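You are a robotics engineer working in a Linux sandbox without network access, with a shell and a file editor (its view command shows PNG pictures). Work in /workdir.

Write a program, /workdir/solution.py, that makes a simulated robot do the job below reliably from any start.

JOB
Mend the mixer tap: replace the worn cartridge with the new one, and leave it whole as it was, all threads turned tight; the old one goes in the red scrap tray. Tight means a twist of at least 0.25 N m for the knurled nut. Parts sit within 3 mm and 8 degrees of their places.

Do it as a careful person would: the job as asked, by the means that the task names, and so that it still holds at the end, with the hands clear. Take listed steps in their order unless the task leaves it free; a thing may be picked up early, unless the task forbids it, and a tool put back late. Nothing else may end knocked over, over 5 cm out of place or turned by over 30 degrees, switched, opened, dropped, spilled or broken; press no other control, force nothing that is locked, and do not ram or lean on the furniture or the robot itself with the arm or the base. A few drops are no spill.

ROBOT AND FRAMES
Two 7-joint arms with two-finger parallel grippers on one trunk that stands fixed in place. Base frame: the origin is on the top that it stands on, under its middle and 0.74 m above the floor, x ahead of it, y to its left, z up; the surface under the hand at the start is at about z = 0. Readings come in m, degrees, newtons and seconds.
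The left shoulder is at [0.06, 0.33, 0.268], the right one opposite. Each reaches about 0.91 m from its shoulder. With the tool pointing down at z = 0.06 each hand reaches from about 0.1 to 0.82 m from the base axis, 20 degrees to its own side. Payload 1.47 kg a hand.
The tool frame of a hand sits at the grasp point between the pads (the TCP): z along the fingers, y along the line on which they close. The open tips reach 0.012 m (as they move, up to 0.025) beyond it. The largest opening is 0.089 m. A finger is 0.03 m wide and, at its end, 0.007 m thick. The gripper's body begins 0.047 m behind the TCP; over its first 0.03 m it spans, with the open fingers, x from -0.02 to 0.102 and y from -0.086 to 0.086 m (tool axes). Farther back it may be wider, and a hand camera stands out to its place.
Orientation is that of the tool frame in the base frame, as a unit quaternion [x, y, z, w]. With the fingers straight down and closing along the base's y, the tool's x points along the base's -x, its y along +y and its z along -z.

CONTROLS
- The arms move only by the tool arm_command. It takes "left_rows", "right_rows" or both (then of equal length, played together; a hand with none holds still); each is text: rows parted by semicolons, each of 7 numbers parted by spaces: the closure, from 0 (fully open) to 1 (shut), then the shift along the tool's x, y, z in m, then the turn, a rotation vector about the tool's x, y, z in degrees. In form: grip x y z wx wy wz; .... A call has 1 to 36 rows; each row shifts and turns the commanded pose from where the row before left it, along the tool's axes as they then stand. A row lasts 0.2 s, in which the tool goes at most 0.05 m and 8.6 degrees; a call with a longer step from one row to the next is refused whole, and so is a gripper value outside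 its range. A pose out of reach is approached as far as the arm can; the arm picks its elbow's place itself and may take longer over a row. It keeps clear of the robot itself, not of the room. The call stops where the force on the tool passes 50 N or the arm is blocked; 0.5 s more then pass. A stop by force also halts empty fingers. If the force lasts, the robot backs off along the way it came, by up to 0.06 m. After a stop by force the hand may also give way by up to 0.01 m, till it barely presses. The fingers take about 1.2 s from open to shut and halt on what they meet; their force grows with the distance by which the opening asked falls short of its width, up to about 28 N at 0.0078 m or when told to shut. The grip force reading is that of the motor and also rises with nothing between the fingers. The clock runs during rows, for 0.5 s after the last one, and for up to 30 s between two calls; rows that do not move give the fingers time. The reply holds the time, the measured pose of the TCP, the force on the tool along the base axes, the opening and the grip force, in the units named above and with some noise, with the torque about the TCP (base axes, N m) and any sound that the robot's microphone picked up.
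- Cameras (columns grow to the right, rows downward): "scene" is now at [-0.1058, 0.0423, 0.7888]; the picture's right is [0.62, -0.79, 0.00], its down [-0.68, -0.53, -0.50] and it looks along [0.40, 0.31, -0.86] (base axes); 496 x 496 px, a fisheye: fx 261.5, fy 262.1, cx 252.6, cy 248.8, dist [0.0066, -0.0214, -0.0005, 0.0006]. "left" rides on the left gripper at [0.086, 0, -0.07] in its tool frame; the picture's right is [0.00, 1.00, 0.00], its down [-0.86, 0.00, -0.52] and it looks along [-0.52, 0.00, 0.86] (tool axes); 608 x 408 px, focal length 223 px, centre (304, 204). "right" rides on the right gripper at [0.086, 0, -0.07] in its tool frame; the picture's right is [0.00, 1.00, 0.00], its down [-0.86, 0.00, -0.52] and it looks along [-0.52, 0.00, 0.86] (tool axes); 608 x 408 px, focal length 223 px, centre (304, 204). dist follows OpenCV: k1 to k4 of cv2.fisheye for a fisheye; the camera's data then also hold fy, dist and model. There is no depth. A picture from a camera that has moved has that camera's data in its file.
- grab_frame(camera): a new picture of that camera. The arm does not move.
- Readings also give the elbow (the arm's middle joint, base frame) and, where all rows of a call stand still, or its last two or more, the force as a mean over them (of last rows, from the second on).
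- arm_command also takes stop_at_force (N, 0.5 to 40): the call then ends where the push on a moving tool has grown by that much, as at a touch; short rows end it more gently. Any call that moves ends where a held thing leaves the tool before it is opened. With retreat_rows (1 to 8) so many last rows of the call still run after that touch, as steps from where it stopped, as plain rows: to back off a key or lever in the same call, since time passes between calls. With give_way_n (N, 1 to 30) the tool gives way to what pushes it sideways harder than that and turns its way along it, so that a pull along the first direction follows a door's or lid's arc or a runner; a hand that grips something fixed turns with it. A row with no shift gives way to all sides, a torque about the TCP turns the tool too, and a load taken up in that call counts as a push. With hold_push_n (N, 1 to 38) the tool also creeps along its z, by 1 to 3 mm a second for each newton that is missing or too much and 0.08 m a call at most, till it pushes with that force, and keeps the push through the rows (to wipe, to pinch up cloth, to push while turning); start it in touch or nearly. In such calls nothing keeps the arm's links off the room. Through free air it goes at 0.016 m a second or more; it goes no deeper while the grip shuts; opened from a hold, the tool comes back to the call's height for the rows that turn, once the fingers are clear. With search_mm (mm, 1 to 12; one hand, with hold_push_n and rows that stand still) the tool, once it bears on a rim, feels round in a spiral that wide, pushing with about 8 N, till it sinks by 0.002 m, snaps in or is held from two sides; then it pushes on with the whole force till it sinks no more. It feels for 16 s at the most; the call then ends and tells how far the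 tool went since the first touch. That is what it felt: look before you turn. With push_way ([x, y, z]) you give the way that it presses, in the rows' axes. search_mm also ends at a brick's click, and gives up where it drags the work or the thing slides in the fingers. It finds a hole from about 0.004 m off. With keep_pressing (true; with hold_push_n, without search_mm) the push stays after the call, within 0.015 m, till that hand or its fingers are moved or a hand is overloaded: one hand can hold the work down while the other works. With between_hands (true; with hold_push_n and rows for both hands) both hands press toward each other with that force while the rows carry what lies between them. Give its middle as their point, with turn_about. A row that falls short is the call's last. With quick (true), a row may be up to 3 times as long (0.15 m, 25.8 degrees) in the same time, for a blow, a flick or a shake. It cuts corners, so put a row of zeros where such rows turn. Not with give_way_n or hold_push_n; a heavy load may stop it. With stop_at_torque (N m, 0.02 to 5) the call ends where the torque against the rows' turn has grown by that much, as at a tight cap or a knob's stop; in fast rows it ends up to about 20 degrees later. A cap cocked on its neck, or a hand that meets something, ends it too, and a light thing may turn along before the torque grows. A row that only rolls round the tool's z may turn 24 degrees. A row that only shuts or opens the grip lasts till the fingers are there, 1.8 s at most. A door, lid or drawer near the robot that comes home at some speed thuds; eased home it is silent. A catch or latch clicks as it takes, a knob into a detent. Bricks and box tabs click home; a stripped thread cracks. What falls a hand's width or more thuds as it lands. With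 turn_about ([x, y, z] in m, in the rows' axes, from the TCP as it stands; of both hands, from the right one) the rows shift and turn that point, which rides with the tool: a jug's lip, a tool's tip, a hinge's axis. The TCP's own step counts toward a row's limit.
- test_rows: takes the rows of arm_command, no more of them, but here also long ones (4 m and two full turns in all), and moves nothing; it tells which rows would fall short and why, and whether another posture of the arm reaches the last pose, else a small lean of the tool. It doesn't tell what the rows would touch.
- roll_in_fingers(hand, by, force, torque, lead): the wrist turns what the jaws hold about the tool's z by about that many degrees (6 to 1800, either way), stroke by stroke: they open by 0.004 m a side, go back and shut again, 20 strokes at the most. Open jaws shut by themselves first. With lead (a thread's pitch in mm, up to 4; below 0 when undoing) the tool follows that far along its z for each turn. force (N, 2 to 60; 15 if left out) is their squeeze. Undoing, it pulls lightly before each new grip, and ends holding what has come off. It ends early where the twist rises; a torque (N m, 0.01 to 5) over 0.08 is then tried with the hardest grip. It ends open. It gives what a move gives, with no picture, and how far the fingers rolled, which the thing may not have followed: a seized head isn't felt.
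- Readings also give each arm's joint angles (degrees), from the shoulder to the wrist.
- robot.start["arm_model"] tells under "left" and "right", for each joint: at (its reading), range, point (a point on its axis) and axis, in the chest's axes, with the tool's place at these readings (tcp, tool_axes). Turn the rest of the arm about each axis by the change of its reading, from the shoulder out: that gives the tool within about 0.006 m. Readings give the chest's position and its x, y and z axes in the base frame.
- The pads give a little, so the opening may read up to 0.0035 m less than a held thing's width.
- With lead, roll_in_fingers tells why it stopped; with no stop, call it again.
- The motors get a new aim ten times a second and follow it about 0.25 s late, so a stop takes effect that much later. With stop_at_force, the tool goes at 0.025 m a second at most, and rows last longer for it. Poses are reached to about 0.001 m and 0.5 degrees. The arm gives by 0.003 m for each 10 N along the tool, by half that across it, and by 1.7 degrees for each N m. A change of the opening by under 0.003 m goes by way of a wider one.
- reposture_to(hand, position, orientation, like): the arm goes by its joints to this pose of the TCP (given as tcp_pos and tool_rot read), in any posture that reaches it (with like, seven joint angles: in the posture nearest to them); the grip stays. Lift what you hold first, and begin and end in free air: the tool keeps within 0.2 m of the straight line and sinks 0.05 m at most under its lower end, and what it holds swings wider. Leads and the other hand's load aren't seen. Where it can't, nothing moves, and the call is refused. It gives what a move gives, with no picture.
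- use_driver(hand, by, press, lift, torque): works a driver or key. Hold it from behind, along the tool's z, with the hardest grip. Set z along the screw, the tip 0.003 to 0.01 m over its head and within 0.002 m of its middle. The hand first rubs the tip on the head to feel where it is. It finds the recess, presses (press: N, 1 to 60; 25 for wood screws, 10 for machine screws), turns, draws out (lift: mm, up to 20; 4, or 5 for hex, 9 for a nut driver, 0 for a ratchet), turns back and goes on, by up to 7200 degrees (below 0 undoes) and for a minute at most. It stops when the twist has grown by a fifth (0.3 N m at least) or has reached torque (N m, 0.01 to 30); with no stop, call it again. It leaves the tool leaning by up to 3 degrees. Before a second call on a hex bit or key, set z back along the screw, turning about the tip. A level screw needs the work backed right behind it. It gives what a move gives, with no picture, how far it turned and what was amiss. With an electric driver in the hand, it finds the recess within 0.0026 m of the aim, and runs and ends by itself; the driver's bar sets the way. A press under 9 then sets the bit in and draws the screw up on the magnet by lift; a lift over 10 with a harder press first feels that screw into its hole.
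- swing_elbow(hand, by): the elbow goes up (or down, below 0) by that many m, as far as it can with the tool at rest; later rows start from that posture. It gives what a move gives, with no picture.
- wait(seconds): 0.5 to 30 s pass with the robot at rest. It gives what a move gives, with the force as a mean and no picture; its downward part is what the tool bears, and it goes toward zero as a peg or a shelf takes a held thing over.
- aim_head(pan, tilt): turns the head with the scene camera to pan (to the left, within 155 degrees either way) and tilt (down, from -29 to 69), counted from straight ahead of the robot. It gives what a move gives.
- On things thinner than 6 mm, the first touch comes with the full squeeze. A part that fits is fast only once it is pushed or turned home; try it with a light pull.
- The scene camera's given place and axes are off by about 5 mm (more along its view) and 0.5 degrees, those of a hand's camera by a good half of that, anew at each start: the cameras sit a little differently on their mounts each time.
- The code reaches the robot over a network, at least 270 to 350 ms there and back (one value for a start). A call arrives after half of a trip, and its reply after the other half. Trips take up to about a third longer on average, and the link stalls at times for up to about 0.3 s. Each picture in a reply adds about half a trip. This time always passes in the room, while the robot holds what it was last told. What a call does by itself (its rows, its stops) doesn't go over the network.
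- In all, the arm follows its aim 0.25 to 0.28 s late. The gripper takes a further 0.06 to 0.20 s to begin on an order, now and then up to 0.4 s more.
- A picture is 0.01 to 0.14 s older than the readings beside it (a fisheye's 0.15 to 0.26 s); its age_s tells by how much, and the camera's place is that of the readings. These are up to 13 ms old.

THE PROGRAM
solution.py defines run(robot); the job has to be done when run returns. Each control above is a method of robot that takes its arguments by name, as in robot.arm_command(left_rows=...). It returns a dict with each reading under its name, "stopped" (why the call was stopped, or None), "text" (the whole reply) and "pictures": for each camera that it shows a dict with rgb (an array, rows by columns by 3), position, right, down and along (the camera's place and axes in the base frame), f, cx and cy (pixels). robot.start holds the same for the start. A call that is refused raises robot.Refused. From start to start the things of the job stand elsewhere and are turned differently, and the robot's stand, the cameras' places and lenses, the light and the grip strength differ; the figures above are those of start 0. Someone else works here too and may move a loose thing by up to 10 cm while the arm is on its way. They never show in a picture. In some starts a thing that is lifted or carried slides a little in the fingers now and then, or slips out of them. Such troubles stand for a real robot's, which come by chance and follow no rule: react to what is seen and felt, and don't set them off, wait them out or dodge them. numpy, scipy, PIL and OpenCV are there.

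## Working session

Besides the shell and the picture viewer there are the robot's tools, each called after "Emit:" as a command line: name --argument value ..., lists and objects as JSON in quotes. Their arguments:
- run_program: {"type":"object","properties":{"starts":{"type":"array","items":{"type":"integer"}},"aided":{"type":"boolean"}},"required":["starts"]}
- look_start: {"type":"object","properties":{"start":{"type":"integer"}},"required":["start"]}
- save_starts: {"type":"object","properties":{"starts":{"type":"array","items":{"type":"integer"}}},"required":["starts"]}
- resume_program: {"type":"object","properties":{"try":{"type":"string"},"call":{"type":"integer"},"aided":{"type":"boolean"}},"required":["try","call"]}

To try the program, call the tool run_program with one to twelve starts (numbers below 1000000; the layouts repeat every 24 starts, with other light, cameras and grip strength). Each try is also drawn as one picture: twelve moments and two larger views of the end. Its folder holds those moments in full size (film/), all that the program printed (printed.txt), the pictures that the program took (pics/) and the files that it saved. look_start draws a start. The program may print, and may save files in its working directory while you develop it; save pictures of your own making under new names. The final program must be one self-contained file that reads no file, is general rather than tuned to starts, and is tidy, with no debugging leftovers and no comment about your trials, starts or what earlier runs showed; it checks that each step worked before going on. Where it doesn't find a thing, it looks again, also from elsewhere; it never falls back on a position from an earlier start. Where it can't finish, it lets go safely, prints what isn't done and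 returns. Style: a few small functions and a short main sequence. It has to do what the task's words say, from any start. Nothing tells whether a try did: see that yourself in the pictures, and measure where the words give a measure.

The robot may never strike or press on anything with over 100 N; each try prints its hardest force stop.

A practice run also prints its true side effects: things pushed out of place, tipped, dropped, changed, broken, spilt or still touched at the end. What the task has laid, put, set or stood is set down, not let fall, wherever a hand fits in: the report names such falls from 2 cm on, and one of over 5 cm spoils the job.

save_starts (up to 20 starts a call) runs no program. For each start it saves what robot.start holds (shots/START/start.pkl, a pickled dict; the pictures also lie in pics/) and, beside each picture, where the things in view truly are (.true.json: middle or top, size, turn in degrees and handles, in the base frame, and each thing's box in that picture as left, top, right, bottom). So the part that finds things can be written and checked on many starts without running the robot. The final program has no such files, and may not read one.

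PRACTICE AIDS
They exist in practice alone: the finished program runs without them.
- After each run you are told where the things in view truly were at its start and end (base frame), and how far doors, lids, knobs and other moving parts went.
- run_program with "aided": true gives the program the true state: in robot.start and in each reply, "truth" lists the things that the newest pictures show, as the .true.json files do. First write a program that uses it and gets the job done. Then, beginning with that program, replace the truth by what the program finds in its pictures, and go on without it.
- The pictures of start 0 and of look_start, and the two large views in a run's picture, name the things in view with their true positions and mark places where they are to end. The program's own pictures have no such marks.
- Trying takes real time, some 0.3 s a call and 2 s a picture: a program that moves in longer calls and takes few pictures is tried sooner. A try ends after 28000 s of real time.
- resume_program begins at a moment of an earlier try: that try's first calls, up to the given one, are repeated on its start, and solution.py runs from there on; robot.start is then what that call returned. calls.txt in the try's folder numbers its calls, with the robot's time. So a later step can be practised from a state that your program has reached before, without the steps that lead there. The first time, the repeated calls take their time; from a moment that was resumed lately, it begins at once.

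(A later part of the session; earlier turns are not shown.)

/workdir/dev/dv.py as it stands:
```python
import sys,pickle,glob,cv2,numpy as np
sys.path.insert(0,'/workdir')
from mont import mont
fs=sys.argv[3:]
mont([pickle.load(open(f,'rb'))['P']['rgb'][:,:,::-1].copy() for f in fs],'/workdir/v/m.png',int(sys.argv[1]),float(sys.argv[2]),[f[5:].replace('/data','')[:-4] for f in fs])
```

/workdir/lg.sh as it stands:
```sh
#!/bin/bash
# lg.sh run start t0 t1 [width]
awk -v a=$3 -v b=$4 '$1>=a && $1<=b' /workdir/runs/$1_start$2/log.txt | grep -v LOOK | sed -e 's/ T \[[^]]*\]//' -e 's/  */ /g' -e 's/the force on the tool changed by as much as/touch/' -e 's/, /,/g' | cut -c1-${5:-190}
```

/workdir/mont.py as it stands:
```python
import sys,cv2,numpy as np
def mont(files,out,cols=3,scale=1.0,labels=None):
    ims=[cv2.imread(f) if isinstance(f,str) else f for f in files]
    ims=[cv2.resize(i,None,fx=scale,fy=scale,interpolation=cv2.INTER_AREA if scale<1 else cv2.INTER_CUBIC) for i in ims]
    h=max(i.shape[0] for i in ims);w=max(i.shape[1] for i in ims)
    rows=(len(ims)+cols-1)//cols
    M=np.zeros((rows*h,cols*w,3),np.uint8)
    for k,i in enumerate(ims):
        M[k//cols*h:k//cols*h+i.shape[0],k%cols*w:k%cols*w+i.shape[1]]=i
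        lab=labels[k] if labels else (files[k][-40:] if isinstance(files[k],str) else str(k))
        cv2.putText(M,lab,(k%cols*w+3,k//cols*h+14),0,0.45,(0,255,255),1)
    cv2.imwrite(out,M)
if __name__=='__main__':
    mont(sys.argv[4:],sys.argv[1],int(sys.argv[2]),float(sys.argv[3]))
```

Emit:
run_program --starts '[0,4,5,10,11,17,20,14]' --aided true

```text
start 0: the program ran to its end; ended at 1647 s after 711 calls; force stops 0; side effects: mt new was dropped, not set down; mt lever was dropped, not set down; picture: runs/028_start0/film.png
truly, at the start (base frame, m): new cartridge middle [0.764, 0.199, 0.035], turned -131.0 degrees; tap handle middle [0.548, 0.065, 0.15], turned 180.0 degrees; trim dome middle [0.58, 0.065, 0.117], turned 180.0 degrees; scrap top [0.02, 0.195, 0.004], turned 176.0 degrees; leaflet middle [0.548, -0.216, 0.133], turned 162.0 degrees
truly, at the end (base frame, m): new cartridge middle [0.646, 0.201, 0.035], turned -111.0 degrees; tap handle middle [0.567, -0.109, 0.014], turned -12.0 degrees; knurled nut middle [0.504, 0.195, 0.008], turned -64.0 degrees; trim dome middle [1.013, -0.147, 0.014], turned -5.0 degrees; worn cartridge middle [0.58, 0.065, 0.115], turned 180.0 degrees; scrap top [0.02, 0.195, 0.004], turned 176.0 degrees
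['tap err [-0.5 -0.7] 0.1', 'han 102+109 f0', 'tri 244+304 f1', 'knu 715+50 f0', 'new 959+194 f2', 'tri 1194+49 f1 LOST [-0.43  0.21  0.01] 180', 'han 1284+139 f1 LOST [0.01 0.17 0.01] 90', 'knu 1461+58 f0', 'new 1550+88 f1'] cpu 234 t 1647

start 4: the program ran to its end; ended at 1551 s after 733 calls; force stops 0; side effects: mt lever was dropped, not set down; mt new was dropped, not set down; picture: runs/028_start4/film.png
truly, at the start (base frame, m): new cartridge middle [0.307, -0.24, 0.035], turned -2.0 degrees; tap handle middle [0.165, -0.148, 0.15], turned 90.0 degrees; trim dome middle [0.165, -0.18, 0.117], turned 90.0 degrees; scrap top [0.295, 0.38, 0.004], turned 86.0 degrees
truly, at the end (base frame, m): new cartridge middle [0.28, -0.267, 0.035], turned 45.0 degrees; tap handle middle [0.295, -0.01, 0.017], turned -64.0 degrees; knurled nut middle [0.275, -0.395, 0.008], turned 69.0 degrees; trim dome middle [0.473, -0.168, 0.014], turned 101.0 degrees; worn cartridge middle [0.165, -0.18, 0.115], turned 90.0 degrees; scrap top [0.295, 0.38, 0.004], turned 86.0 degrees
['tap err [-0.6 -0.1] 0.1', 'han 127+76 f0', 'tri 229+50 f0', 'knu 378+217 f1', 'new 633+42 f0', 'tri 713+275 f3', 'han 1028+170 f0', 'knu 1239+160 f0', 'new 1441+100 f0'] cpu 140 t 1550

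start 5: the program ran to its end; ended at 1569 s after 674 calls; force stops 0; side effects: mt lever on the floor; mt new was dropped, not set down; mt lever was dropped, not set down; picture: runs/028_start5/film.png
truly, at the start (base frame, m): new cartridge middle [0.199, 0.001, 0.035], turned -94.0 degrees; tap handle middle [0.274, -0.224, 0.15], turned -45.0 degrees; trim dome middle [0.251, -0.202, 0.117], turned -45.0 degrees; scrap top [0.555, -0.69, 0.004], turned -49.0 degrees; leaflet middle [0.508, -0.122, 0.133], turned -47.0 degrees
truly, at the end (base frame, m): new cartridge middle [0.209, -0.064, 0.035], turned -104.0 degrees; tap handle middle [-0.218, -0.165, -0.726], turned 46.0 degrees; knurled nut middle [0.268, -0.406, 0.008], turned -87.0 degrees; trim dome middle [0.498, -0.289, 0.014], turned 85.0 degrees; worn cartridge middle [0.251, -0.202, 0.115], turned -45.0 degrees; scrap top [0.555, -0.69, 0.004], turned -49.0 degrees
['tap err [-0.3  0.5] -0.0', 'han 136+149 f1 LOST [-0.36 -0.31 -0.73] 90', 'tri 337+101 f0', 'knu 536+224 f0', 'new 806+119 f0', 'tri 964+162 f6 LOST [0.24 0.11 0.01] 180', 'knu 1168+55 f0', 'new 1265+295 f1'] cpu 199 t 1569

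start 10: the program ran to its end; ended at 1432 s after 691 calls; force stops 0; side effects: mt new was dropped, not set down; mt lever was dropped, not set down; picture: runs/028_start10/film.png
truly, at the start (base frame, m): new cartridge middle [0.118, -0.082, 0.035], turned 143.0 degrees; tap handle middle [0.115, 0.102, 0.15], turned 90.0 degrees; trim dome middle [0.115, 0.07, 0.117], turned 90.0 degrees
truly, at the end (base frame, m): new cartridge middle [0.204, -0.052, 0.035], turned 112.0 degrees; tap handle middle [0.231, 0.183, 0.029], turned 87.0 degrees; knurled nut middle [0.255, 0.028, 0.008], turned -176.0 degrees; trim dome middle [0.23, 0.149, 0.014], turned 156.0 degrees; worn cartridge middle [0.115, 0.07, 0.115], turned 90.0 degrees
['tap err [-0.6 -0.7] 0.1', 'han 107+129 f0', 'tri 266+44 f0', 'knu 406+47 f0', 'new 493+44 f0', 'tri 579+47 f1 LOST [ 0.13 -0.11  0.01] 180', 'han 719+218 f6 LOST [ 0.11 -0.11  0.02] 10', 'knu 976+235 f6 LOST [ 0.08 -0.13  0.21] 8', 'new 1320+102 f0'] cpu 169 t 1431

start 11: the program ran to its end; ended at 433 s after 197 calls; force stops 0; side effects: mt nut on the floor; picture: runs/028_start11/film.png
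truly, at the start (base frame, m): new cartridge middle [0.126, 0.066, 0.035], turned 99.0 degrees; tap handle middle [0.235, -0.152, 0.15], turned -90.0 degrees; trim dome middle [0.235, -0.12, 0.117], turned -90.0 degrees; scrap top [0.105, -0.68, 0.004], turned -94.0 degrees; leaflet middle [0.535, -0.245, 0.133], turned -78.0 degrees
truly, at the end (base frame, m): new cartridge middle [0.126, 0.066, 0.035], turned 99.0 degrees; tap handle middle [0.283, 0.096, 0.017], turned 62.0 degrees; trim dome middle [0.358, 0.05, 0.014], turned -69.0 degrees; worn cartridge middle [0.235, -0.12, 0.115], turned -90.0 degrees; scrap top [0.105, -0.68, 0.004], turned -94.0 degrees
['tap err [1.1 0.3] 0.0', 'han 100+77 f0', 'tri 203+87 f0', 'knu 384+39 f1 LOST [ 0.   -0.    0.11] 0'] cpu 58 t 432

start 17: the program ran to its end; ended at 1654 s after 772 calls; force stops 0; side effects: none; picture: runs/028_start17/film.png
truly, at the start (base frame, m): new cartridge middle [0.317, 0.132, 0.035], turned 178.0 degrees; tap handle middle [0.165, 0.152, 0.15], turned 90.0 degrees; trim dome middle [0.165, 0.12, 0.117], turned 90.0 degrees; scrap top [0.295, 0.68, 0.004], turned 86.0 degrees; red scrap tray middle [0.295, 0.68, 0.015], turned 86.0 degrees
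truly, at the end (base frame, m): new cartridge middle [0.28, 0.027, 0.035], turned 125.0 degrees; tap handle middle [0.295, 0.149, 0.017], turned -170.0 degrees; knurled nut middle [0.202, -0.022, 0.008], turned 102.0 degrees; trim dome middle [0.366, 0.102, 0.014], turned 91.0 degrees; worn cartridge middle [0.165, 0.12, 0.115], turned 90.0 degrees
['tap err [0.1 0.8] -0.1', 'han 184+144 f1 LOST [ 0.03 -0.14  0.02] 0', 'tri 369+349 f5', 'knu 809+198 f2', 'new 1050+100 f0', 'tri 1187+282 f6 LOST [-0.02 -0.2   0.01] 180', 'knu 1510+53 f0', 'new 1600+45 f0'] cpu 213 t 1654

start 20: the program ran to its end; ended at 1227 s after 584 calls; force stops 0; side effects: mt lever was dropped, not set down; mt new was dropped, not set down; picture: runs/028_start20/film.png
truly, at the start (base frame, m): new cartridge middle [0.311, 0.219, 0.035], turned 67.0 degrees; tap handle middle [0.185, -0.002, 0.15], turned -90.0 degrees; trim dome middle [0.185, 0.03, 0.117], turned -90.0 degrees; leaflet middle [0.533, 0.043, 0.133], turned -109.0 degrees
truly, at the end (base frame, m): new cartridge middle [0.225, 0.17, 0.035], turned -29.0 degrees; tap handle middle [0.298, -0.187, 0.017], turned 114.0 degrees; knurled nut middle [0.337, 0.052, 0.008], turned -110.0 degrees; trim dome middle [0.267, 0.283, 0.014], turned 41.0 degrees; worn cartridge middle [0.185, 0.03, 0.115], turned -89.0 degrees; scrap top [0.055, -0.53, 0.004], turned -94.0 degrees
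['tap err [ 1.  -0.3] 0.1', 'han 140+95 f0', 'tri 263+54 f0', 'knu 414+54 f0', 'new 506+48 f0', 'tri 590+217 f6 LOST [-0.25  0.08  0.01] 180', 'han 860+69 f0', 'knu 973+50 f0', 'new 1060+158 f0'] cpu 134 t 1226

start 14: the program ran to its end; ended at 1200 s after 554 calls; force stops 0; side effects: mt nut on the floor; mt lever was dropped, not set down; mt new was dropped, not set down; picture: runs/028_start14/film.png
truly, at the start (base frame, m): new cartridge middle [0.184, -0.313, 0.035], turned -112.0 degrees; tap handle middle [0.115, -0.098, 0.15], turned 90.0 degrees; trim dome middle [0.115, -0.13, 0.117], turned 90.0 degrees
truly, at the end (base frame, m): new cartridge middle [0.245, -0.051, 0.035], turned 84.0 degrees; tap handle middle [0.237, -0.115, 0.017], turned 125.0 degrees; trim dome middle [0.228, -0.201, 0.014], turned -57.0 degrees; worn cartridge middle [0.274, -0.278, 0.035], turned 179.0 degrees; scrap top [0.245, 0.43, 0.004], turned 86.0 degrees
['tap err [-0.5 -0.3] -0.4', 'han 110+61 f0', 'tri 204+52 f0', 'knu 375+50 f0', 'new 516+88 f1', 'tri 643+216 f3', 'han 904+108 f1 LOST [ 0.01 -0.12  0.02] 0', 'knu 1059+41 f1 LOST [ 0.03 -0.15  0.01] 0', 'new 1138+50 f0'] cpu 179 t 1200
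```

```bash
cd /workdir && for s in 0 4 5 10 11 17 20 14; do echo "== $s"; grep -E "PRINT|SPILT" runs/028_start$s/log.txt | cut -c1-150; done
```

```text
== 0
 102.7 SPILT handle [0.4064 0.0792 0.2453]
 244.8 SPILT trim dome [0.47   0.0603 0.2252]
 496.3 PRINT aside trim dome: the trim dome slipped from the fingers
 637.2 PRINT fetch knurled nut: the knurled nut slipped from the fingers
 715.1 SPILT knurled nut [0.6404 0.1618 0.2475]
 801.1 PRINT fetch new cartridge: the new cartridge slipped from the fingers
 843.1 PRINT fetch new cartridge: the new cartridge slipped from the fingers
 959.8 SPILT new cartridge [0.5887 0.1102 0.2114]
1002.9 PRINT aside new cartridge: the fingers did not get the new cartridge
1039.5 PRINT aside new cartridge: the fingers did not get the new cartridge
1194.2 SPILT trim dome [0.6114 0.0454 0.209 ]
1243.3 PRINT aside trim dome: the trim dome is nowhere to be seen
1284.3 SPILT handle [0.5651 0.037  0.2085]
1423.8 PRINT aside handle: the handle is nowhere to be seen
1582.9 PRINT aside new cartridge: the new cartridge slipped from the fingers
== 4
 127.7 SPILT handle [ 0.1955 -0.1651  0.2498]
 229.7 SPILT trim dome [ 0.2526 -0.1958  0.2123]
 378.4 SPILT knurled nut [ 0.1946 -0.1363  0.214 ]
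 534.9 PRINT aside knurled nut: the knurled nut is not where it was
 633.3 SPILT new cartridge [ 0.3002 -0.2044  0.2369]
 713.8 SPILT trim dome [ 0.2195 -0.1474  0.2261]
 730.4 PRINT aside trim dome: the trim dome is not where it was
 819.8 PRINT aside trim dome: the trim dome is not where it was
 840.1 PRINT aside trim dome: the trim dome is not where it was
1028.5 SPILT handle [ 0.2644 -0.1333  0.2445]
1239.2 SPILT knurled nut [ 0.2915 -0.2463  0.2154]
1441.5 SPILT new cartridge [ 0.239  -0.0101  0.234 ]
== 5
 136.2 SPILT handle [ 0.2247 -0.1747  0.2265]
 285.9 PRINT aside handle: the handle is nowhere to be seen
 337.3 SPILT trim dome [ 0.2787 -0.3199  0.2313]
 536.2 SPILT knurled nut [ 0.2005 -0.1323  0.2381]
 806.9 SPILT new cartridge [ 0.2556 -0.1841  0.2344]
 964.8 SPILT trim dome [ 0.2202 -0.1803  0.2314]
1012.0 PRINT aside trim dome: the trim dome slipped from the fingers
1038.9 PRINT aside trim dome: the trim dome is not where it was
1061.2 PRINT aside trim dome: the trim dome is not where it was
1083.6 PRINT aside trim dome: the trim dome is not where it was
1106.1 PRINT aside trim dome: the trim dome is not where it was
1126.8 PRINT aside trim dome: the trim dome is not where it was
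1168.5 SPILT knurled nut [ 0.1973 -0.1215  0.226 ]
1265.5 SPILT new cartridge [ 0.2252 -0.1672  0.2498]
1494.8 PRINT aside new cartridge: the new cartridge slipped from the fingers
== 10
 107.5 SPILT handle [0.2455 0.0406 0.2314]
 266.5 SPILT trim dome [0.2352 0.1164 0.214 ]
 406.2 SPILT knurled nut [0.209  0.0981 0.2461]
 493.3 SPILT new cartridge [0.2804 0.1454 0.2249]
 579.2 SPILT trim dome [0.2377 0.0376 0.2226]
 626.7 PRINT aside trim dome: the trim dome is nowhere to be seen
 719.0 SPILT handle [0.1712 0.1613 0.2402]
 742.1 PRINT aside handle: the handle is not where it was
 764.7 PRINT aside handle: the handle is not where it was
 819.8 PRINT aside handle: the handle is not where it was
 846.6 PRINT aside handle: the handle is not where it was
 915.2 PRINT aside handle: the fingers did not get the handle
 937.0 PRINT aside handle: the handle is not where it was
 976.8 SPILT knurled nut [0.2041 0.0794 0.2281]
1001.1 PRINT aside knurled nut: the fingers did not get the knurled nut
1045.5 PRINT aside knurled nut: the fingers did not get the knurled nut
1090.3 PRINT aside knurled nut: the fingers did not get the knurled nut
1134.8 PRINT aside knurled nut: the fingers did not get the knurled nut
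1197.3 PRINT aside knurled nut: the knurled nut does not come to stand
1212.7 PRINT aside knurled nut: the knurled nut does not come to stand
1228.7 PRINT fetch new cartridge: the knurled nut does not come to stand
1244.3 PRINT fetch new cartridge: the knurled nut does not come to stand
1259.6 PRINT fetch new cartridge: the knurled nut does not come to stand
1320.1 SPILT new cartridge [0.1783 0.1083 0.2148]
== 11
 100.9 SPILT handle [ 0.2303 -0.1486  0.2354]
 203.9 SPILT trim dome [ 0.2933 -0.2267  0.2457]
 384.2 SPILT knurled nut [ 0.2492 -0.0861  0.2286]
 423.8 PRINT aside knurled nut: the knurled nut is nowhere to be seen
== 17
  99.4 PRINT inspect new cartridge: the tap cannot be measured
 328.6 PRINT aside handle: the handle is nowhere to be seen
 369.2 SPILT trim dome [0.19   0.1642 0.2186]
 390.2 PRINT aside trim dome: the trim dome is not where it was
 490.6 PRINT aside trim dome: the trim dome slipped from the fingers
 524.8 PRINT aside trim dome: the trim dome is not where it was
 543.9 PRINT aside trim dome: the trim dome is not where it was
 563.9 PRINT aside trim dome: the trim dome is not where it was
 809.3 SPILT knurled nut [0.2874 0.1795 0.2375]
 919.6 PRINT aside knurled nut: the knurled nut slipped from the fingers
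 960.6 PRINT aside knurled nut: the knurled nut slipped from the fingers
1050.2 SPILT new cartridge [0.2901 0.0587 0.2219]
1187.4 SPILT trim dome [0.2185 0.1818 0.2353]
1202.9 PRINT aside trim dome: the trim dome is not where it was
1222.1 PRINT aside trim dome: the trim dome is not where it was
1241.9 PRINT aside trim dome: the trim dome is not where it was
1316.8 PRINT aside trim dome: the trim dome is not where it was
1392.2 PRINT aside trim dome: the trim dome is not where it was
1470.3 PRINT aside trim dome: the trim dome is not where it was
1510.3 SPILT knurled nut [0.2201 0.193  0.2231]
1600.0 SPILT new cartridge [0.2332 0.1106 0.2225]
== 20
 140.1 SPILT handle [0.2158 0.0901 0.2311]
 263.8 SPILT trim dome [0.2487 0.1828 0.2065]
 414.5 SPILT knurled nut [0.2573 0.0318 0.2419]
 506.4 SPILT new cartridge [0.2205 0.0434 0.2005]
 590.5 SPILT trim dome [0.2229 0.0536 0.2389]
 661.8 PRINT aside trim dome: the trim dome is not where it was
 681.0 PRINT aside trim dome: the trim dome is not where it was
 701.5 PRINT aside trim dome: the trim dome is not where it was
 720.9 PRINT aside trim dome: the trim dome is not where it was
 789.0 PRINT aside trim dome: the trim dome is not where it was
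 808.4 PRINT aside trim dome: the trim dome is not where it was
 860.1 SPILT handle [0.235  0.0129 0.2167]
 973.1 SPILT knurled nut [ 0.2419 -0.0273  0.2096]
1060.8 SPILT new cartridge [0.2501 0.0312 0.2497]
== 14
 110.0 SPILT handle [ 0.2136 -0.0944  0.2088]
 204.8 SPILT trim dome [ 0.2523 -0.0873  0.2153]
 375.1 SPILT knurled nut [ 0.2014 -0.1199  0.2054]
 516.0 SPILT new cartridge [ 0.1981 -0.134   0.2175]
 547.3 PRINT aside new cartridge: the new cartridge slipped from the fingers
 643.2 SPILT trim dome [ 0.2328 -0.0811  0.2456]
 667.1 PRINT aside trim dome: the fingers met something beside the trim dome
 727.2 PRINT aside trim dome: the trim dome is not where it was
 777.9 PRINT aside trim dome: the trim dome is not where it was
 904.4 SPILT handle [ 0.2825 -0.1196  0.217 ]
1012.9 PRINT aside handle: the handle is nowhere to be seen
1059.6 SPILT knurled nut [ 0.2163 -0.1446  0.2499]
1101.4 PRINT aside knurled nut: the knurled nut is nowhere to be seen
```

```bash
cd /workdir && grep -E "LOOK|SEARCH|FIT|PRINT|PICK" runs/028_start20/log.txt | awk '$1>=590 && $1<=725' | cut -c1-150; echo; grep -E "LOOK|SEARCH|FIT|PRINT|PICK" runs/028_start17/log.txt | awk '$1>=1187 && $1<=1245' | cut -c1-150
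```

```text
 590.5 LOOK 43 spilt
 592.6 LOOK 44 peek
 592.6 SEARCH trim dome score 0.27 shape 2 at [0.2738 0.0748 0.    ] err [-0.2 -0.2] yaw 35.0 tilt 180
 595.2 LOOK 45 peek
 595.2 SEARCH trim dome score 0.37 shape 2 at [0.2754 0.0749 0.    ] err [ 1.4 -0.1] yaw 35.0 tilt 180
 595.2 PICK trim dome left
 607.0 LOOK 46 approach
 607.0 FIT score 0.14 shape 0 at [0.2709 0.0737 0.    ] err [-3.1 -1.3] yaw 35.0 tilt 180
 607.0 FIT score 0.17 shape 1 at [0.2799 0.0751 0.    ] err [5.9 0.1] yaw 45.0 tilt 180
 607.0 FIT score 0.30 shape 2 at [0.2754 0.0753 0.    ] err [1.4 0.3] yaw 35.0 tilt 180
 621.4 LOOK 47 held
 650.6 LOOK 48 peek
 650.6 SEARCH trim dome score 0.33 shape 2 at [0.2667 0.2838 0.    ] err [ 0.7 -0.2] yaw -171.0 tilt 180
 650.6 PICK trim dome left
 661.8 LOOK 49 approach
 661.8 FIT score 0.11 shape 0 at [0.2537 0.2786 0.    ] err [-12.3  -5.4] yaw -171.0 tilt 180
 661.8 FIT score 0.03 shape 1 at [0.3237 0.3007 0.    ] err [57.7 16.7] yaw -111.6 tilt 180
 661.8 FIT score 0.14 shape 2 at [0.2667 0.2835 0.    ] err [ 0.7 -0.5] yaw -171.0 tilt 180
 661.8 PRINT aside trim dome: the trim dome is not where it was
 669.4 LOOK 50 peek
 669.4 SEARCH trim dome score 0.43 shape 2 at [0.267  0.2836 0.    ] err [ 1.  -0.4] yaw -171.0 tilt 180
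 669.4 PICK trim dome left
 681.0 LOOK 51 approach
 681.0 FIT score 0.12 shape 0 at [0.2541 0.2758 0.    ] err [-11.9  -8.2] yaw -171.0 tilt 180
 681.0 FIT score 0.03 shape 1 at [0.3059 0.3227 0.    ] err [39.9 38.7] yaw 47.8 tilt 180
 681.0 FIT score 0.15 shape 2 at [0.2657 0.2833 0.    ] err [-0.3 -0.7] yaw -171.0 tilt 180
 681.0 PRINT aside trim dome: the trim dome is not where it was
 689.3 LOOK 52 peek
 689.3 SEARCH trim dome score 0.43 shape 2 at [0.2671 0.2838 0.    ] err [ 1.1 -0.2] yaw -171.0 tilt 180
 689.3 PICK trim dome left
 701.5 LOOK 53 approach
 701.5 FIT score 0.10 shape 0 at [0.261  0.2715 0.    ] err [ -5.  -12.5] yaw -171.0 tilt 180
 701.5 FIT score 0.03 shape 1 at [0.2817 0.3354 0.    ] err [15.7 51.4] yaw 93.4 tilt 180
 701.5 FIT score 0.13 shape 2 at [0.266  0.2832 0.    ] err [-0.  -0.8] yaw -171.0 tilt 180
 701.5 PRINT aside trim dome: the trim dome is not where it was
 710.3 LOOK 54 peek
 710.3 SEARCH trim dome score 0.42 shape 2 at [0.2669 0.2836 0.    ] err [ 0.9 -0.4] yaw -171.0 tilt 180
 710.3 PICK trim dome left
 720.9 LOOK 55 approach
 720.9 FIT score 0.12 shape 0 at [0.2525 0.2859 0.    ] err [-13.5   1.9] yaw -171.0 tilt 180
 720.9 FIT score 0.03 shape 1 at [0.3269 0.266  0.    ] err [ 60.9 -18. ] yaw 174.6 tilt 180
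 720.9 FIT score 0.14 shape 2 at [0.2651 0.2837 0.    ] err [-0.9 -0.3] yaw -171.0 tilt 180
 720.9 PRINT aside trim dome: the trim dome is not where it was

1187.4 LOOK 94 spilt
1190.4 LOOK 95 peek
1190.4 SEARCH trim dome score 0.34 shape 2 at [0.2414 0.3191 0.    ] err [ 0.4 -0.9] yaw 10.0 tilt 180
1193.3 LOOK 96 peek
1193.3 SEARCH trim dome score 0.47 shape 2 at [0.2425 0.3205 0.    ] err [1.5 0.5] yaw 10.0 tilt 180
1193.3 PICK trim dome left
1202.9 LOOK 97 approach
1202.9 FIT score 0.10 shape 0 at [0.2274 0.323  0.    ] err [-13.6   3. ] yaw 10.0 tilt 180
1202.9 FIT score 0.04 shape 1 at [0.281  0.3164 0.    ] err [40.  -3.6] yaw 4.4 tilt 180
1202.9 FIT score 0.14 shape 2 at [0.2401 0.3205 0.    ] err [-0.9  0.5] yaw 10.0 tilt 180
1202.9 PRINT aside trim dome: the trim dome is not where it was
1211.0 LOOK 98 peek
1211.0 SEARCH trim dome score 0.50 shape 2 at [0.2419 0.3203 0.    ] err [0.9 0.3] yaw 10.0 tilt 180
1211.0 PICK trim dome left
1222.1 LOOK 99 approach
1222.1 FIT score 0.10 shape 0 at [0.2326 0.3142 0.    ] err [-8.4 -5.8] yaw 10.0 tilt 180
1222.1 FIT score 0.02 shape 1 at [0.2926 0.3463 0.    ] err [51.6 26.3] yaw 25.6 tilt 180
1222.1 FIT score 0.13 shape 2 at [0.2404 0.3194 0.    ] err [-0.6 -0.6] yaw 10.0 tilt 180
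1222.1 PRINT aside trim dome: the trim dome is not where it was
1230.0 LOOK 100 peek
1230.0 SEARCH trim dome score 0.48 shape 2 at [0.2421 0.3204 0.    ] err [1.1 0.4] yaw 10.0 tilt 180
1230.0 PICK trim dome left
1241.9 LOOK 101 approach
1241.9 FIT score 0.09 shape 0 at [0.2359 0.3057 0.    ] err [ -5.1 -14.3] yaw 10.0 tilt 180
1241.9 FIT score 0.03 shape 1 at [0.2652 0.3672 0.    ] err [24.2 47.2] yaw 83.8 tilt 180
1241.9 FIT score 0.13 shape 2 at [0.2406 0.3185 0.    ] err [-0.4 -1.5] yaw 10.0 tilt 180
1241.9 PRINT aside trim dome: the trim dome is not where it was
```

```bash
cd /workdir && python3 dev/dv.py 3 0.8 runs/028_start20/data/04{5,6,7,8,9}_*.pkl runs/028_start17/data/097*.pkl; ./lg.sh 028 20 595 662 200
```

```text
 595.2 reposture_to l [0.2859,0.074,0.23] h -48.5 lean 0.1 F [0.2,0.2,-0.5] w 0.0886 J [ 47 -25 1 140 0 64 0] 
 595.2 SEARCH trim dome score 0.37 shape 2 at [0.2754 0.0749 0. ] err [ 1.4 -0.1] yaw 35.0 tilt 180
 595.2 PICK trim dome left
 597.3 fingers l [0.2858,0.0739,0.2298] h -48.5 lean 0.1 F [-0.17,-0.26,-0.17] w 0.0886 J [ 47 -25 1 141 0 64 0] 
 599.6 reposture_to l [0.2758,0.0748,0.2296] h 15.1 lean 0.2 F [0.3,-0.2,0.2] w 0.0886 J [ 47 -26 2 142 1 64 64] 
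 607.0 move l [0.2748,0.0747,0.0758] h 15.1 lean 0.3 F [-0.1,0.1,-1.1] w 0.0886 J [ 45 -9 4 155 1 33 63] 
 607.0 FIT score 0.14 shape 0 at [0.2709 0.0737 0. ] err [-3.1 -1.3] yaw 35.0 tilt 180
 607.0 FIT score 0.17 shape 1 at [0.2799 0.0751 0. ] err [5.9 0.1] yaw 45.0 tilt 180
 607.0 FIT score 0.30 shape 2 at [0.2754 0.0753 0. ] err [1.4 0.3] yaw 35.0 tilt 180
 609.8 move l [0.2751,0.0758,0.0744] h 14.9 lean 0.3 F [-0.8,1.0,-0.4] w 0.0886 J [ 45 -9 4 156 1 33 64] 
 611.2 move l [0.2757,0.0755,0.0754] h 14.9 lean 0.3 F [-0.9,-0.6,0.2] w 0.0886 J [ 45 -9 4 155 1 33 64] 
 614.5 feel l [0.2743,0.0758,0.0302] h 14.9 lean 0.3 F [1.5,0.1,-0.3] w 0.0886 J [ 44 0 5 157 0 23 65] 
 615.9 move l [0.2757,0.0738,0.03] h 15.1 lean 0.3 F [0.3,-0.4,-0.5] w 0.0886 J [ 44 0 4 156 0 23 64] 
 617.3 move l [0.2753,0.0756,0.029] h 15.1 lean 0.3 F [-0.2,-0.3,-0.8] w 0.0886 J [ 44 0 4 157 0 22 64] 
 619.6 fingers l [0.2755,0.0754,0.0291] h 15.1 lean 0.3 F [-0.08,-0.01,0.34] w 0.0534 J [ 44 0 4 157 0 22 64] 
 621.4 move l [0.2756,0.0755,0.0602] h 15.1 lean 0.3 F [-0.1,-0.9,-0.2] w 0.0534 J [ 44 -6 5 156 1 29 63] 
 621.4 HELD trim dome in tool [-1.6 -0. 30.2] centre [-1.6 0. 15.2] yaw err 35.0 tilt 179 tilt (60,0)
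 624.4 move l [0.2755,0.0747,0.2307] h 14.9 lean 0.1 F [-0.2,0.9,-0.8] w 0.0534 J [ 46 -26 2 141 1 64 63] 
 629.0 reposture_to l [0.2899,0.3077,0.2299] h 231.1 lean 0.1 F [-0.1,0.3,-0.6] w 0.0534 J [ 6 -51 0 156 0 74 -122] 
 636.4 move l [0.29,0.3086,0.0765] h 231.5 lean 60.1 F [0.0,-0.2,-0.2] w 0.0534 J [ 7 18 -29 137 31 87 -173] 
 639.7 feel l [0.2888,0.3077,0.0346] h 231.4 lean 60.0 F [-0.3,0.1,0.1] w 0.0534 J [ -2 23 -18 136 32 80 -175] stopped in row 11 (left hand): touch 
 641.1 fingers l [0.2889,0.3088,0.0347] h 231.4 lean 60.0 F [-0.13,0.4,-0.15] w 0.0694 J [ -2 24 -18 136 32 81 -175] 
 642.7 release l [0.3106,0.336,0.0547] h 231.5 lean 60.0 F [0.5,-0.4,0.0] w 0.0694 J [ -4 24 -19 130 29 86 -173] 
 645.5 move l [0.31,0.3346,0.2298] h 231.5 lean 0.4 F [-1.1,0.0,-0.8] w 0.0694 J [ 2 -46 -2 154 -1 72 -127] 
 647.1 fingers l [0.3101,0.3345,0.2299] h 231.5 lean 0.4 F [0.3,-0.14,-0.03] w 0.0888 J [ 2 -46 -2 154 -1 72 -127] 
 650.6 reposture_to l [0.2799,0.2957,0.2304] h -8.9 lean 0.2 F [-0.1,-0.9,-0.1] w 0.0888 J [ 8 -53 0 157 0 76 0] 
 650.6 SEARCH trim dome score 0.33 shape 2 at [0.2667 0.2838 0. ] err [ 0.7 -0.2] yaw -171.0 tilt 180
 650.6 PICK trim dome left
 652.6 fingers l [0.28,0.2957,0.2305] h -8.9 lean 0.2 F [0.27,-0.11,0.08] w 0.0888 J [ 8 -53 0 157 0 76 0] 
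 654.1 reposture_to l [0.2974,0.2914,0.2304] h 14.9 lean 0.3 F [-0.1,0.1,-0.4] w 0.0888 J [ 8 -48 0 155 0 73 24] 
 661.8 move l [0.2972,0.2926,0.0683] h 14.9 lean 29.9 F [-0.2,0.6,0.2] w 0.0888 J [ 9 -3 -7 149 9 62 10] 
 661.8 FIT score 0.11 shape 0 at [0.2537 0.2786 0. ] err [-12.3 -5.4] yaw -171.0 tilt 180
 661.8 FIT score 0.03 shape 1 at [0.3237 0.3007 0. ] err [57.7 16.7] yaw -111.6 tilt 180
 661.8 FIT score 0.14 shape 2 at [0.2667 0.2835 0. ] err [ 0.7 -0.5] yaw -171.0 tilt 180
 661.8 PRINT aside trim dome: the trim dome is not where it was
```

View /workdir/v/m.png

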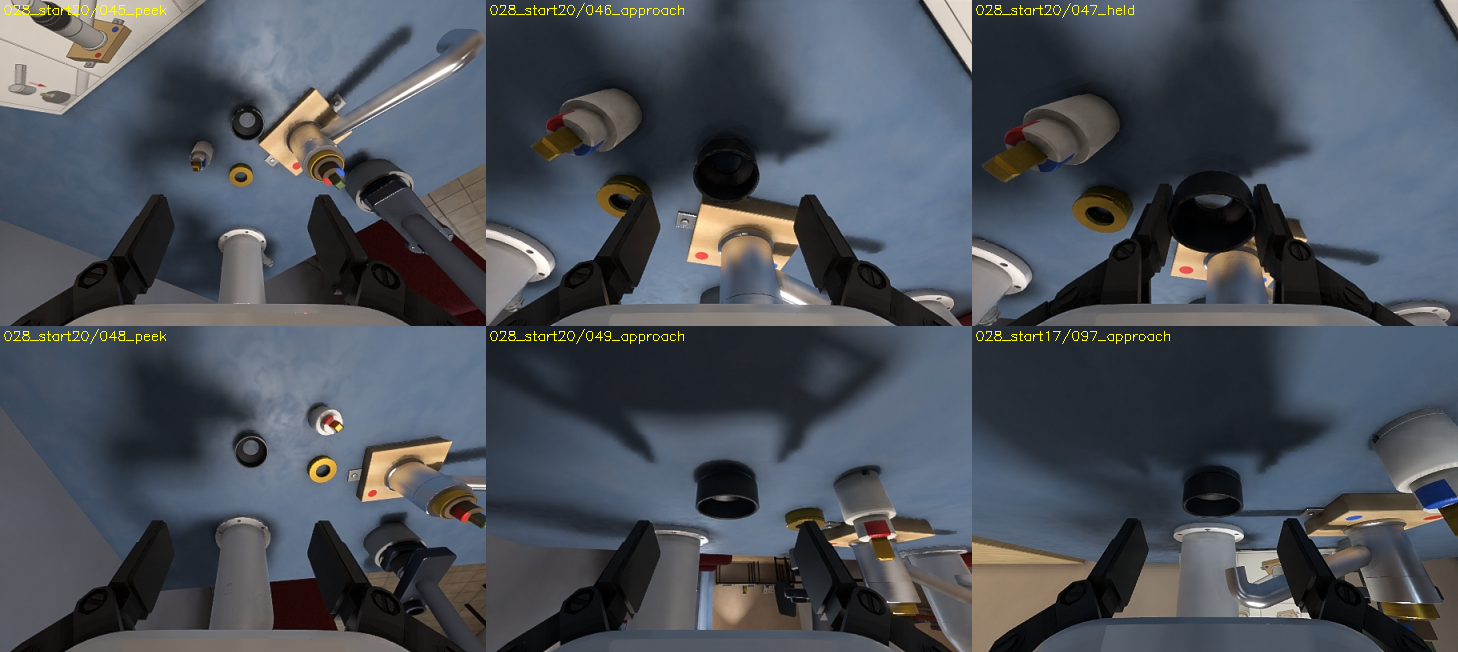

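```bash
cd /workdir && f() { grep -E "LOOK|SEARCH|FIT|PRINT|PICK|REFUSED|short" runs/028_start$1/log.txt | awk -v a=$2 -v b=$3 '$1>=a && $1<=b' | awk '/LOOK/{n=$3; next} {print n": "$0}' | cut -c1-140; echo; }; f 10 579 627; f 17 184 330; f 14 904 1013
```

```text
39:  583.0 SEARCH trim dome score 0.15 shape 0 at [0.2179 0.2005 0.    ] err [-2.1  2.5] yaw 56.0 tilt 180
40:  586.9 SEARCH trim dome score 0.11 shape 1 at [0.22   0.1723 0.    ] err [  0.  -25.7] yaw -72.1 tilt 180
41:  590.8 SEARCH trim dome score 0.24 shape 2 at [0.22   0.1965 0.    ] err [-0.  -1.5] yaw 56.0 tilt 180
42:  594.1 SEARCH trim dome score 0.19 shape 2 at [0.22   0.1968 0.    ] err [ 0.  -1.2] yaw 56.0 tilt 180
43:  598.0 SEARCH trim dome score 0.15 shape 1 at [-0.0022  0.0627  0.    ] err [-222.2 -135.3] yaw 54.1 tilt 180
44:  602.5 SEARCH trim dome score 0.04 shape 1 at [ 0.1522 -0.0349  0.    ] err [ -67.8 -232.9] yaw 117.2 tilt 180
45:  608.0 SEARCH trim dome score 0.18 shape 2 at [0.2185 0.1956 0.    ] err [-1.5 -2.4] yaw 56.0 tilt 180
46:  612.4 SEARCH trim dome score 0.10 shape 1 at [ 0.0539 -0.0252  0.    ] err [-166.1 -223.2] yaw 39.1 tilt 180
47:  621.5 SEARCH trim dome score 0.06 shape 1 at [0.2296 0.2081 0.    ] err [ 9.6 10.1] yaw -81.5 tilt 180
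48:  626.7 SEARCH trim dome score 0.14 shape 1 at [-0.1253 -0.0354  0.    ] err [-345.3 -233.4] yaw -49.6 tilt 180
48:  626.7 PRINT aside trim dome: the trim dome is nowhere to be seen

27:  190.6 SEARCH handle score 0.15 shape 1 at [0.1625 0.0502 0.    ] err [-174.7  -90.6] yaw 20.8
28:  207.9 SEARCH handle score 0.16 shape 1 at [-0.0502 -0.0099  0.    ] err [-387.3 -150.7] yaw 22.3
29:  224.2 SEARCH handle score 0.12 shape 0 at [0.3385 0.142  0.    ] err [1.4 1.2] yaw 0.8
30:  241.6 SEARCH handle score 0.15 shape 2 at [-0.0214  0.3161  0.    ] err [-358.6  175.3] yaw 143.9
31:  255.2 SEARCH handle score 0.10 shape 1 at [0.1896 0.0418 0.    ] err [-147.5  -99. ] yaw 12.0
32:  270.7 SEARCH handle score 0.13 shape 1 at [0.0886 0.3719 0.    ] err [-248.5  231.1] yaw 12.6
33:  289.3 SEARCH handle score 0.13 shape 2 at [-0.0249 -0.3121  0.    ] err [-362.  -452.9] yaw -146.1
34:  307.9 SEARCH handle score 0.05 shape 0 at [0.2441 0.1429 0.    ] err [-93.    2.2] yaw -148.0
35:  328.6 SEARCH handle score 0.12 shape 2 at [ 0.0428 -0.2815  0.    ] err [-294.3 -422.3] yaw 32.6
35:  328.6 PRINT aside handle: the handle is nowhere to be seen
35:  328.6 PICK trim dome left

62:  910.2 SEARCH handle score 0.19 shape 0 at [ 0.2541 -0.1428  0.    ] err [-1.5 -2. ] yaw -2.2
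63:  923.9 SEARCH handle score 0.10 shape 0 at [ 0.2574 -0.1412  0.    ] err [ 1.7 -0.4] yaw 2.1
64:  936.2 SEARCH handle score 0.10 shape 3 at [ 0.1928 -0.1446  0.    ] err [-62.8  -3.9] yaw 164.6
65:  947.8 SEARCH handle score 0.11 shape 2 at [ 0.1102 -0.3309  0.    ] err [-145.5 -190.2] yaw 116.2
66:  960.6 SEARCH handle score 0.10 shape 1 at [ 0.1297 -0.2     0.    ] err [-125.9  -59.2] yaw 53.1
67:  973.7 SEARCH handle score 0.11 shape 1 at [-0.0194  0.3115  0.    ] err [-275.   452.2] yaw -147.6
68:  989.7 SEARCH handle score 0.14 shape 1 at [ 0.0749 -0.3822  0.    ] err [-180.7 -241.4] yaw 51.2
69: 1000.6 SEARCH handle score 0.18 shape 2 at [-0.0836 -0.1633  0.    ] err [-339.2  -22.5] yaw 68.7
70: 1012.9 SEARCH handle score 0.17 shape 2 at [ 0.114  -0.3165  0.    ] err [-141.6 -175.8] yaw -16.0
70: 1012.9 PRINT aside handle: the handle is nowhere to be seen
```

```bash
cd /workdir && python3 dev/dv.py 3 0.8 runs/028_start10/data/0{39,41,42}_*.pkl runs/028_start17/data/0{27,29}*.pkl runs/028_start14/data/06{2,3}*.pkl $(grep -B0 -A1 "^1284.3 LOOK" runs/028_start0/log.txt | head -0) ; grep -E "LOOK|SEARCH|PRINT" runs/028_start0/log.txt | awk '$1>=1284 && $1<=1424' | awk '/LOOK/{n=$3; next} {print n": "$0}' | cut -c1-140; grep -E "LOOK|SEARCH|PRINT" runs/028_start14/log.txt | awk '$1>=1059 && $1<=1102' | awk '/LOOK/{n=$3; next} {print n": "$0}' | cut -c1-140
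```

```text
88: 1289.7 SEARCH handle score 0.21 shape 1 at [ 0.5376 -0.0987  0.    ] err [1.5 3.8] yaw -3.0 tilt 90
89: 1303.6 SEARCH handle score 0.15 shape 2 at [ 0.5383 -0.0949  0.    ] err [2.1 7.5] yaw 178.6 tilt 90
90: 1317.4 SEARCH handle score 0.14 shape 2 at [ 0.3416 -0.1397  0.    ] err [-194.6  -37.3] yaw 62.6 tilt 90
91: 1332.5 SEARCH handle score 0.17 shape 1 at [0.6502 0.0611 0.    ] err [114.  163.5] yaw -75.2 tilt 90
92: 1345.5 SEARCH handle score 0.15 shape 1 at [ 0.3838 -0.0771  0.    ] err [-152.4   25.3] yaw -104.9 tilt 90
93: 1360.7 SEARCH handle score 0.03 shape 1 at [0.4108 0.1477 0.    ] err [-125.4  250.1] yaw 166.1 tilt 90
94: 1378.8 SEARCH handle score 0.08 shape 1 at [0.6251 0.1104 0.    ] err [ 88.9 212.9] yaw -158.3 tilt 90
95: 1392.4 SEARCH handle score 0.14 shape 2 at [0.6502 0.073  0.    ] err [114.  175.5] yaw 98.6 tilt 90
96: 1408.2 SEARCH handle score 0.15 shape 1 at [0.6512 0.0781 0.    ] err [115.  180.6] yaw -74.9 tilt 90
97: 1423.8 SEARCH handle score 0.10 shape 2 at [-0.151   0.0283  0.    ] err [-687.2  130.8] yaw 178.9 tilt 90
97: 1423.8 PRINT aside handle: the handle is nowhere to be seen
74: 1062.3 SEARCH knurled nut score 0.06 shape 2 at [ 0.1854 -0.1351  0.    ] err [-76.6 -36.1] yaw -58.0 STALE
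75: 1066.3 SEARCH knurled nut score 0.02 shape 1 at [ 0.1667 -0.2851  0.    ] err [ -95.3 -186.1] yaw 47.6 STALE
76: 1069.3 SEARCH knurled nut score 0.05 shape 0 at [ 0.1858 -0.1338  0.    ] err [-76.2 -34.8] yaw -58.0 STALE
77: 1072.2 SEARCH knurled nut score 0.05 shape 1 at [0.1279 0.0301 0.    ] err [-134.1  129.1] yaw -59.9 STALE
78: 1075.0 SEARCH knurled nut score 0.04 shape 1 at [ 0.1816 -0.1576  0.    ] err [-80.4 -58.6] yaw -95.5 STALE
79: 1078.1 SEARCH knurled nut score 0.04 shape 2 at [ 0.1968 -0.1324  0.    ] err [-65.2 -33.4] yaw -58.0 STALE
80: 1081.8 SEARCH knurled nut score 0.03 shape 1 at [ 0.3271 -0.3958  0.    ] err [  65.1 -296.8] yaw -46.1 STALE
81: 1091.1 SEARCH knurled nut score 0.03 shape 1 at [ 0.1762 -0.1626  0.    ] err [-85.8 -63.6] yaw -109.2 STALE
82: 1101.4 SEARCH knurled nut score 0.01 shape 1 at [-0.111  -0.2878  0.    ] err [-373.  -188.8] yaw -69.9 STALE
82: 1101.4 PRINT aside knurled nut: the knurled nut is nowhere to be seen
```

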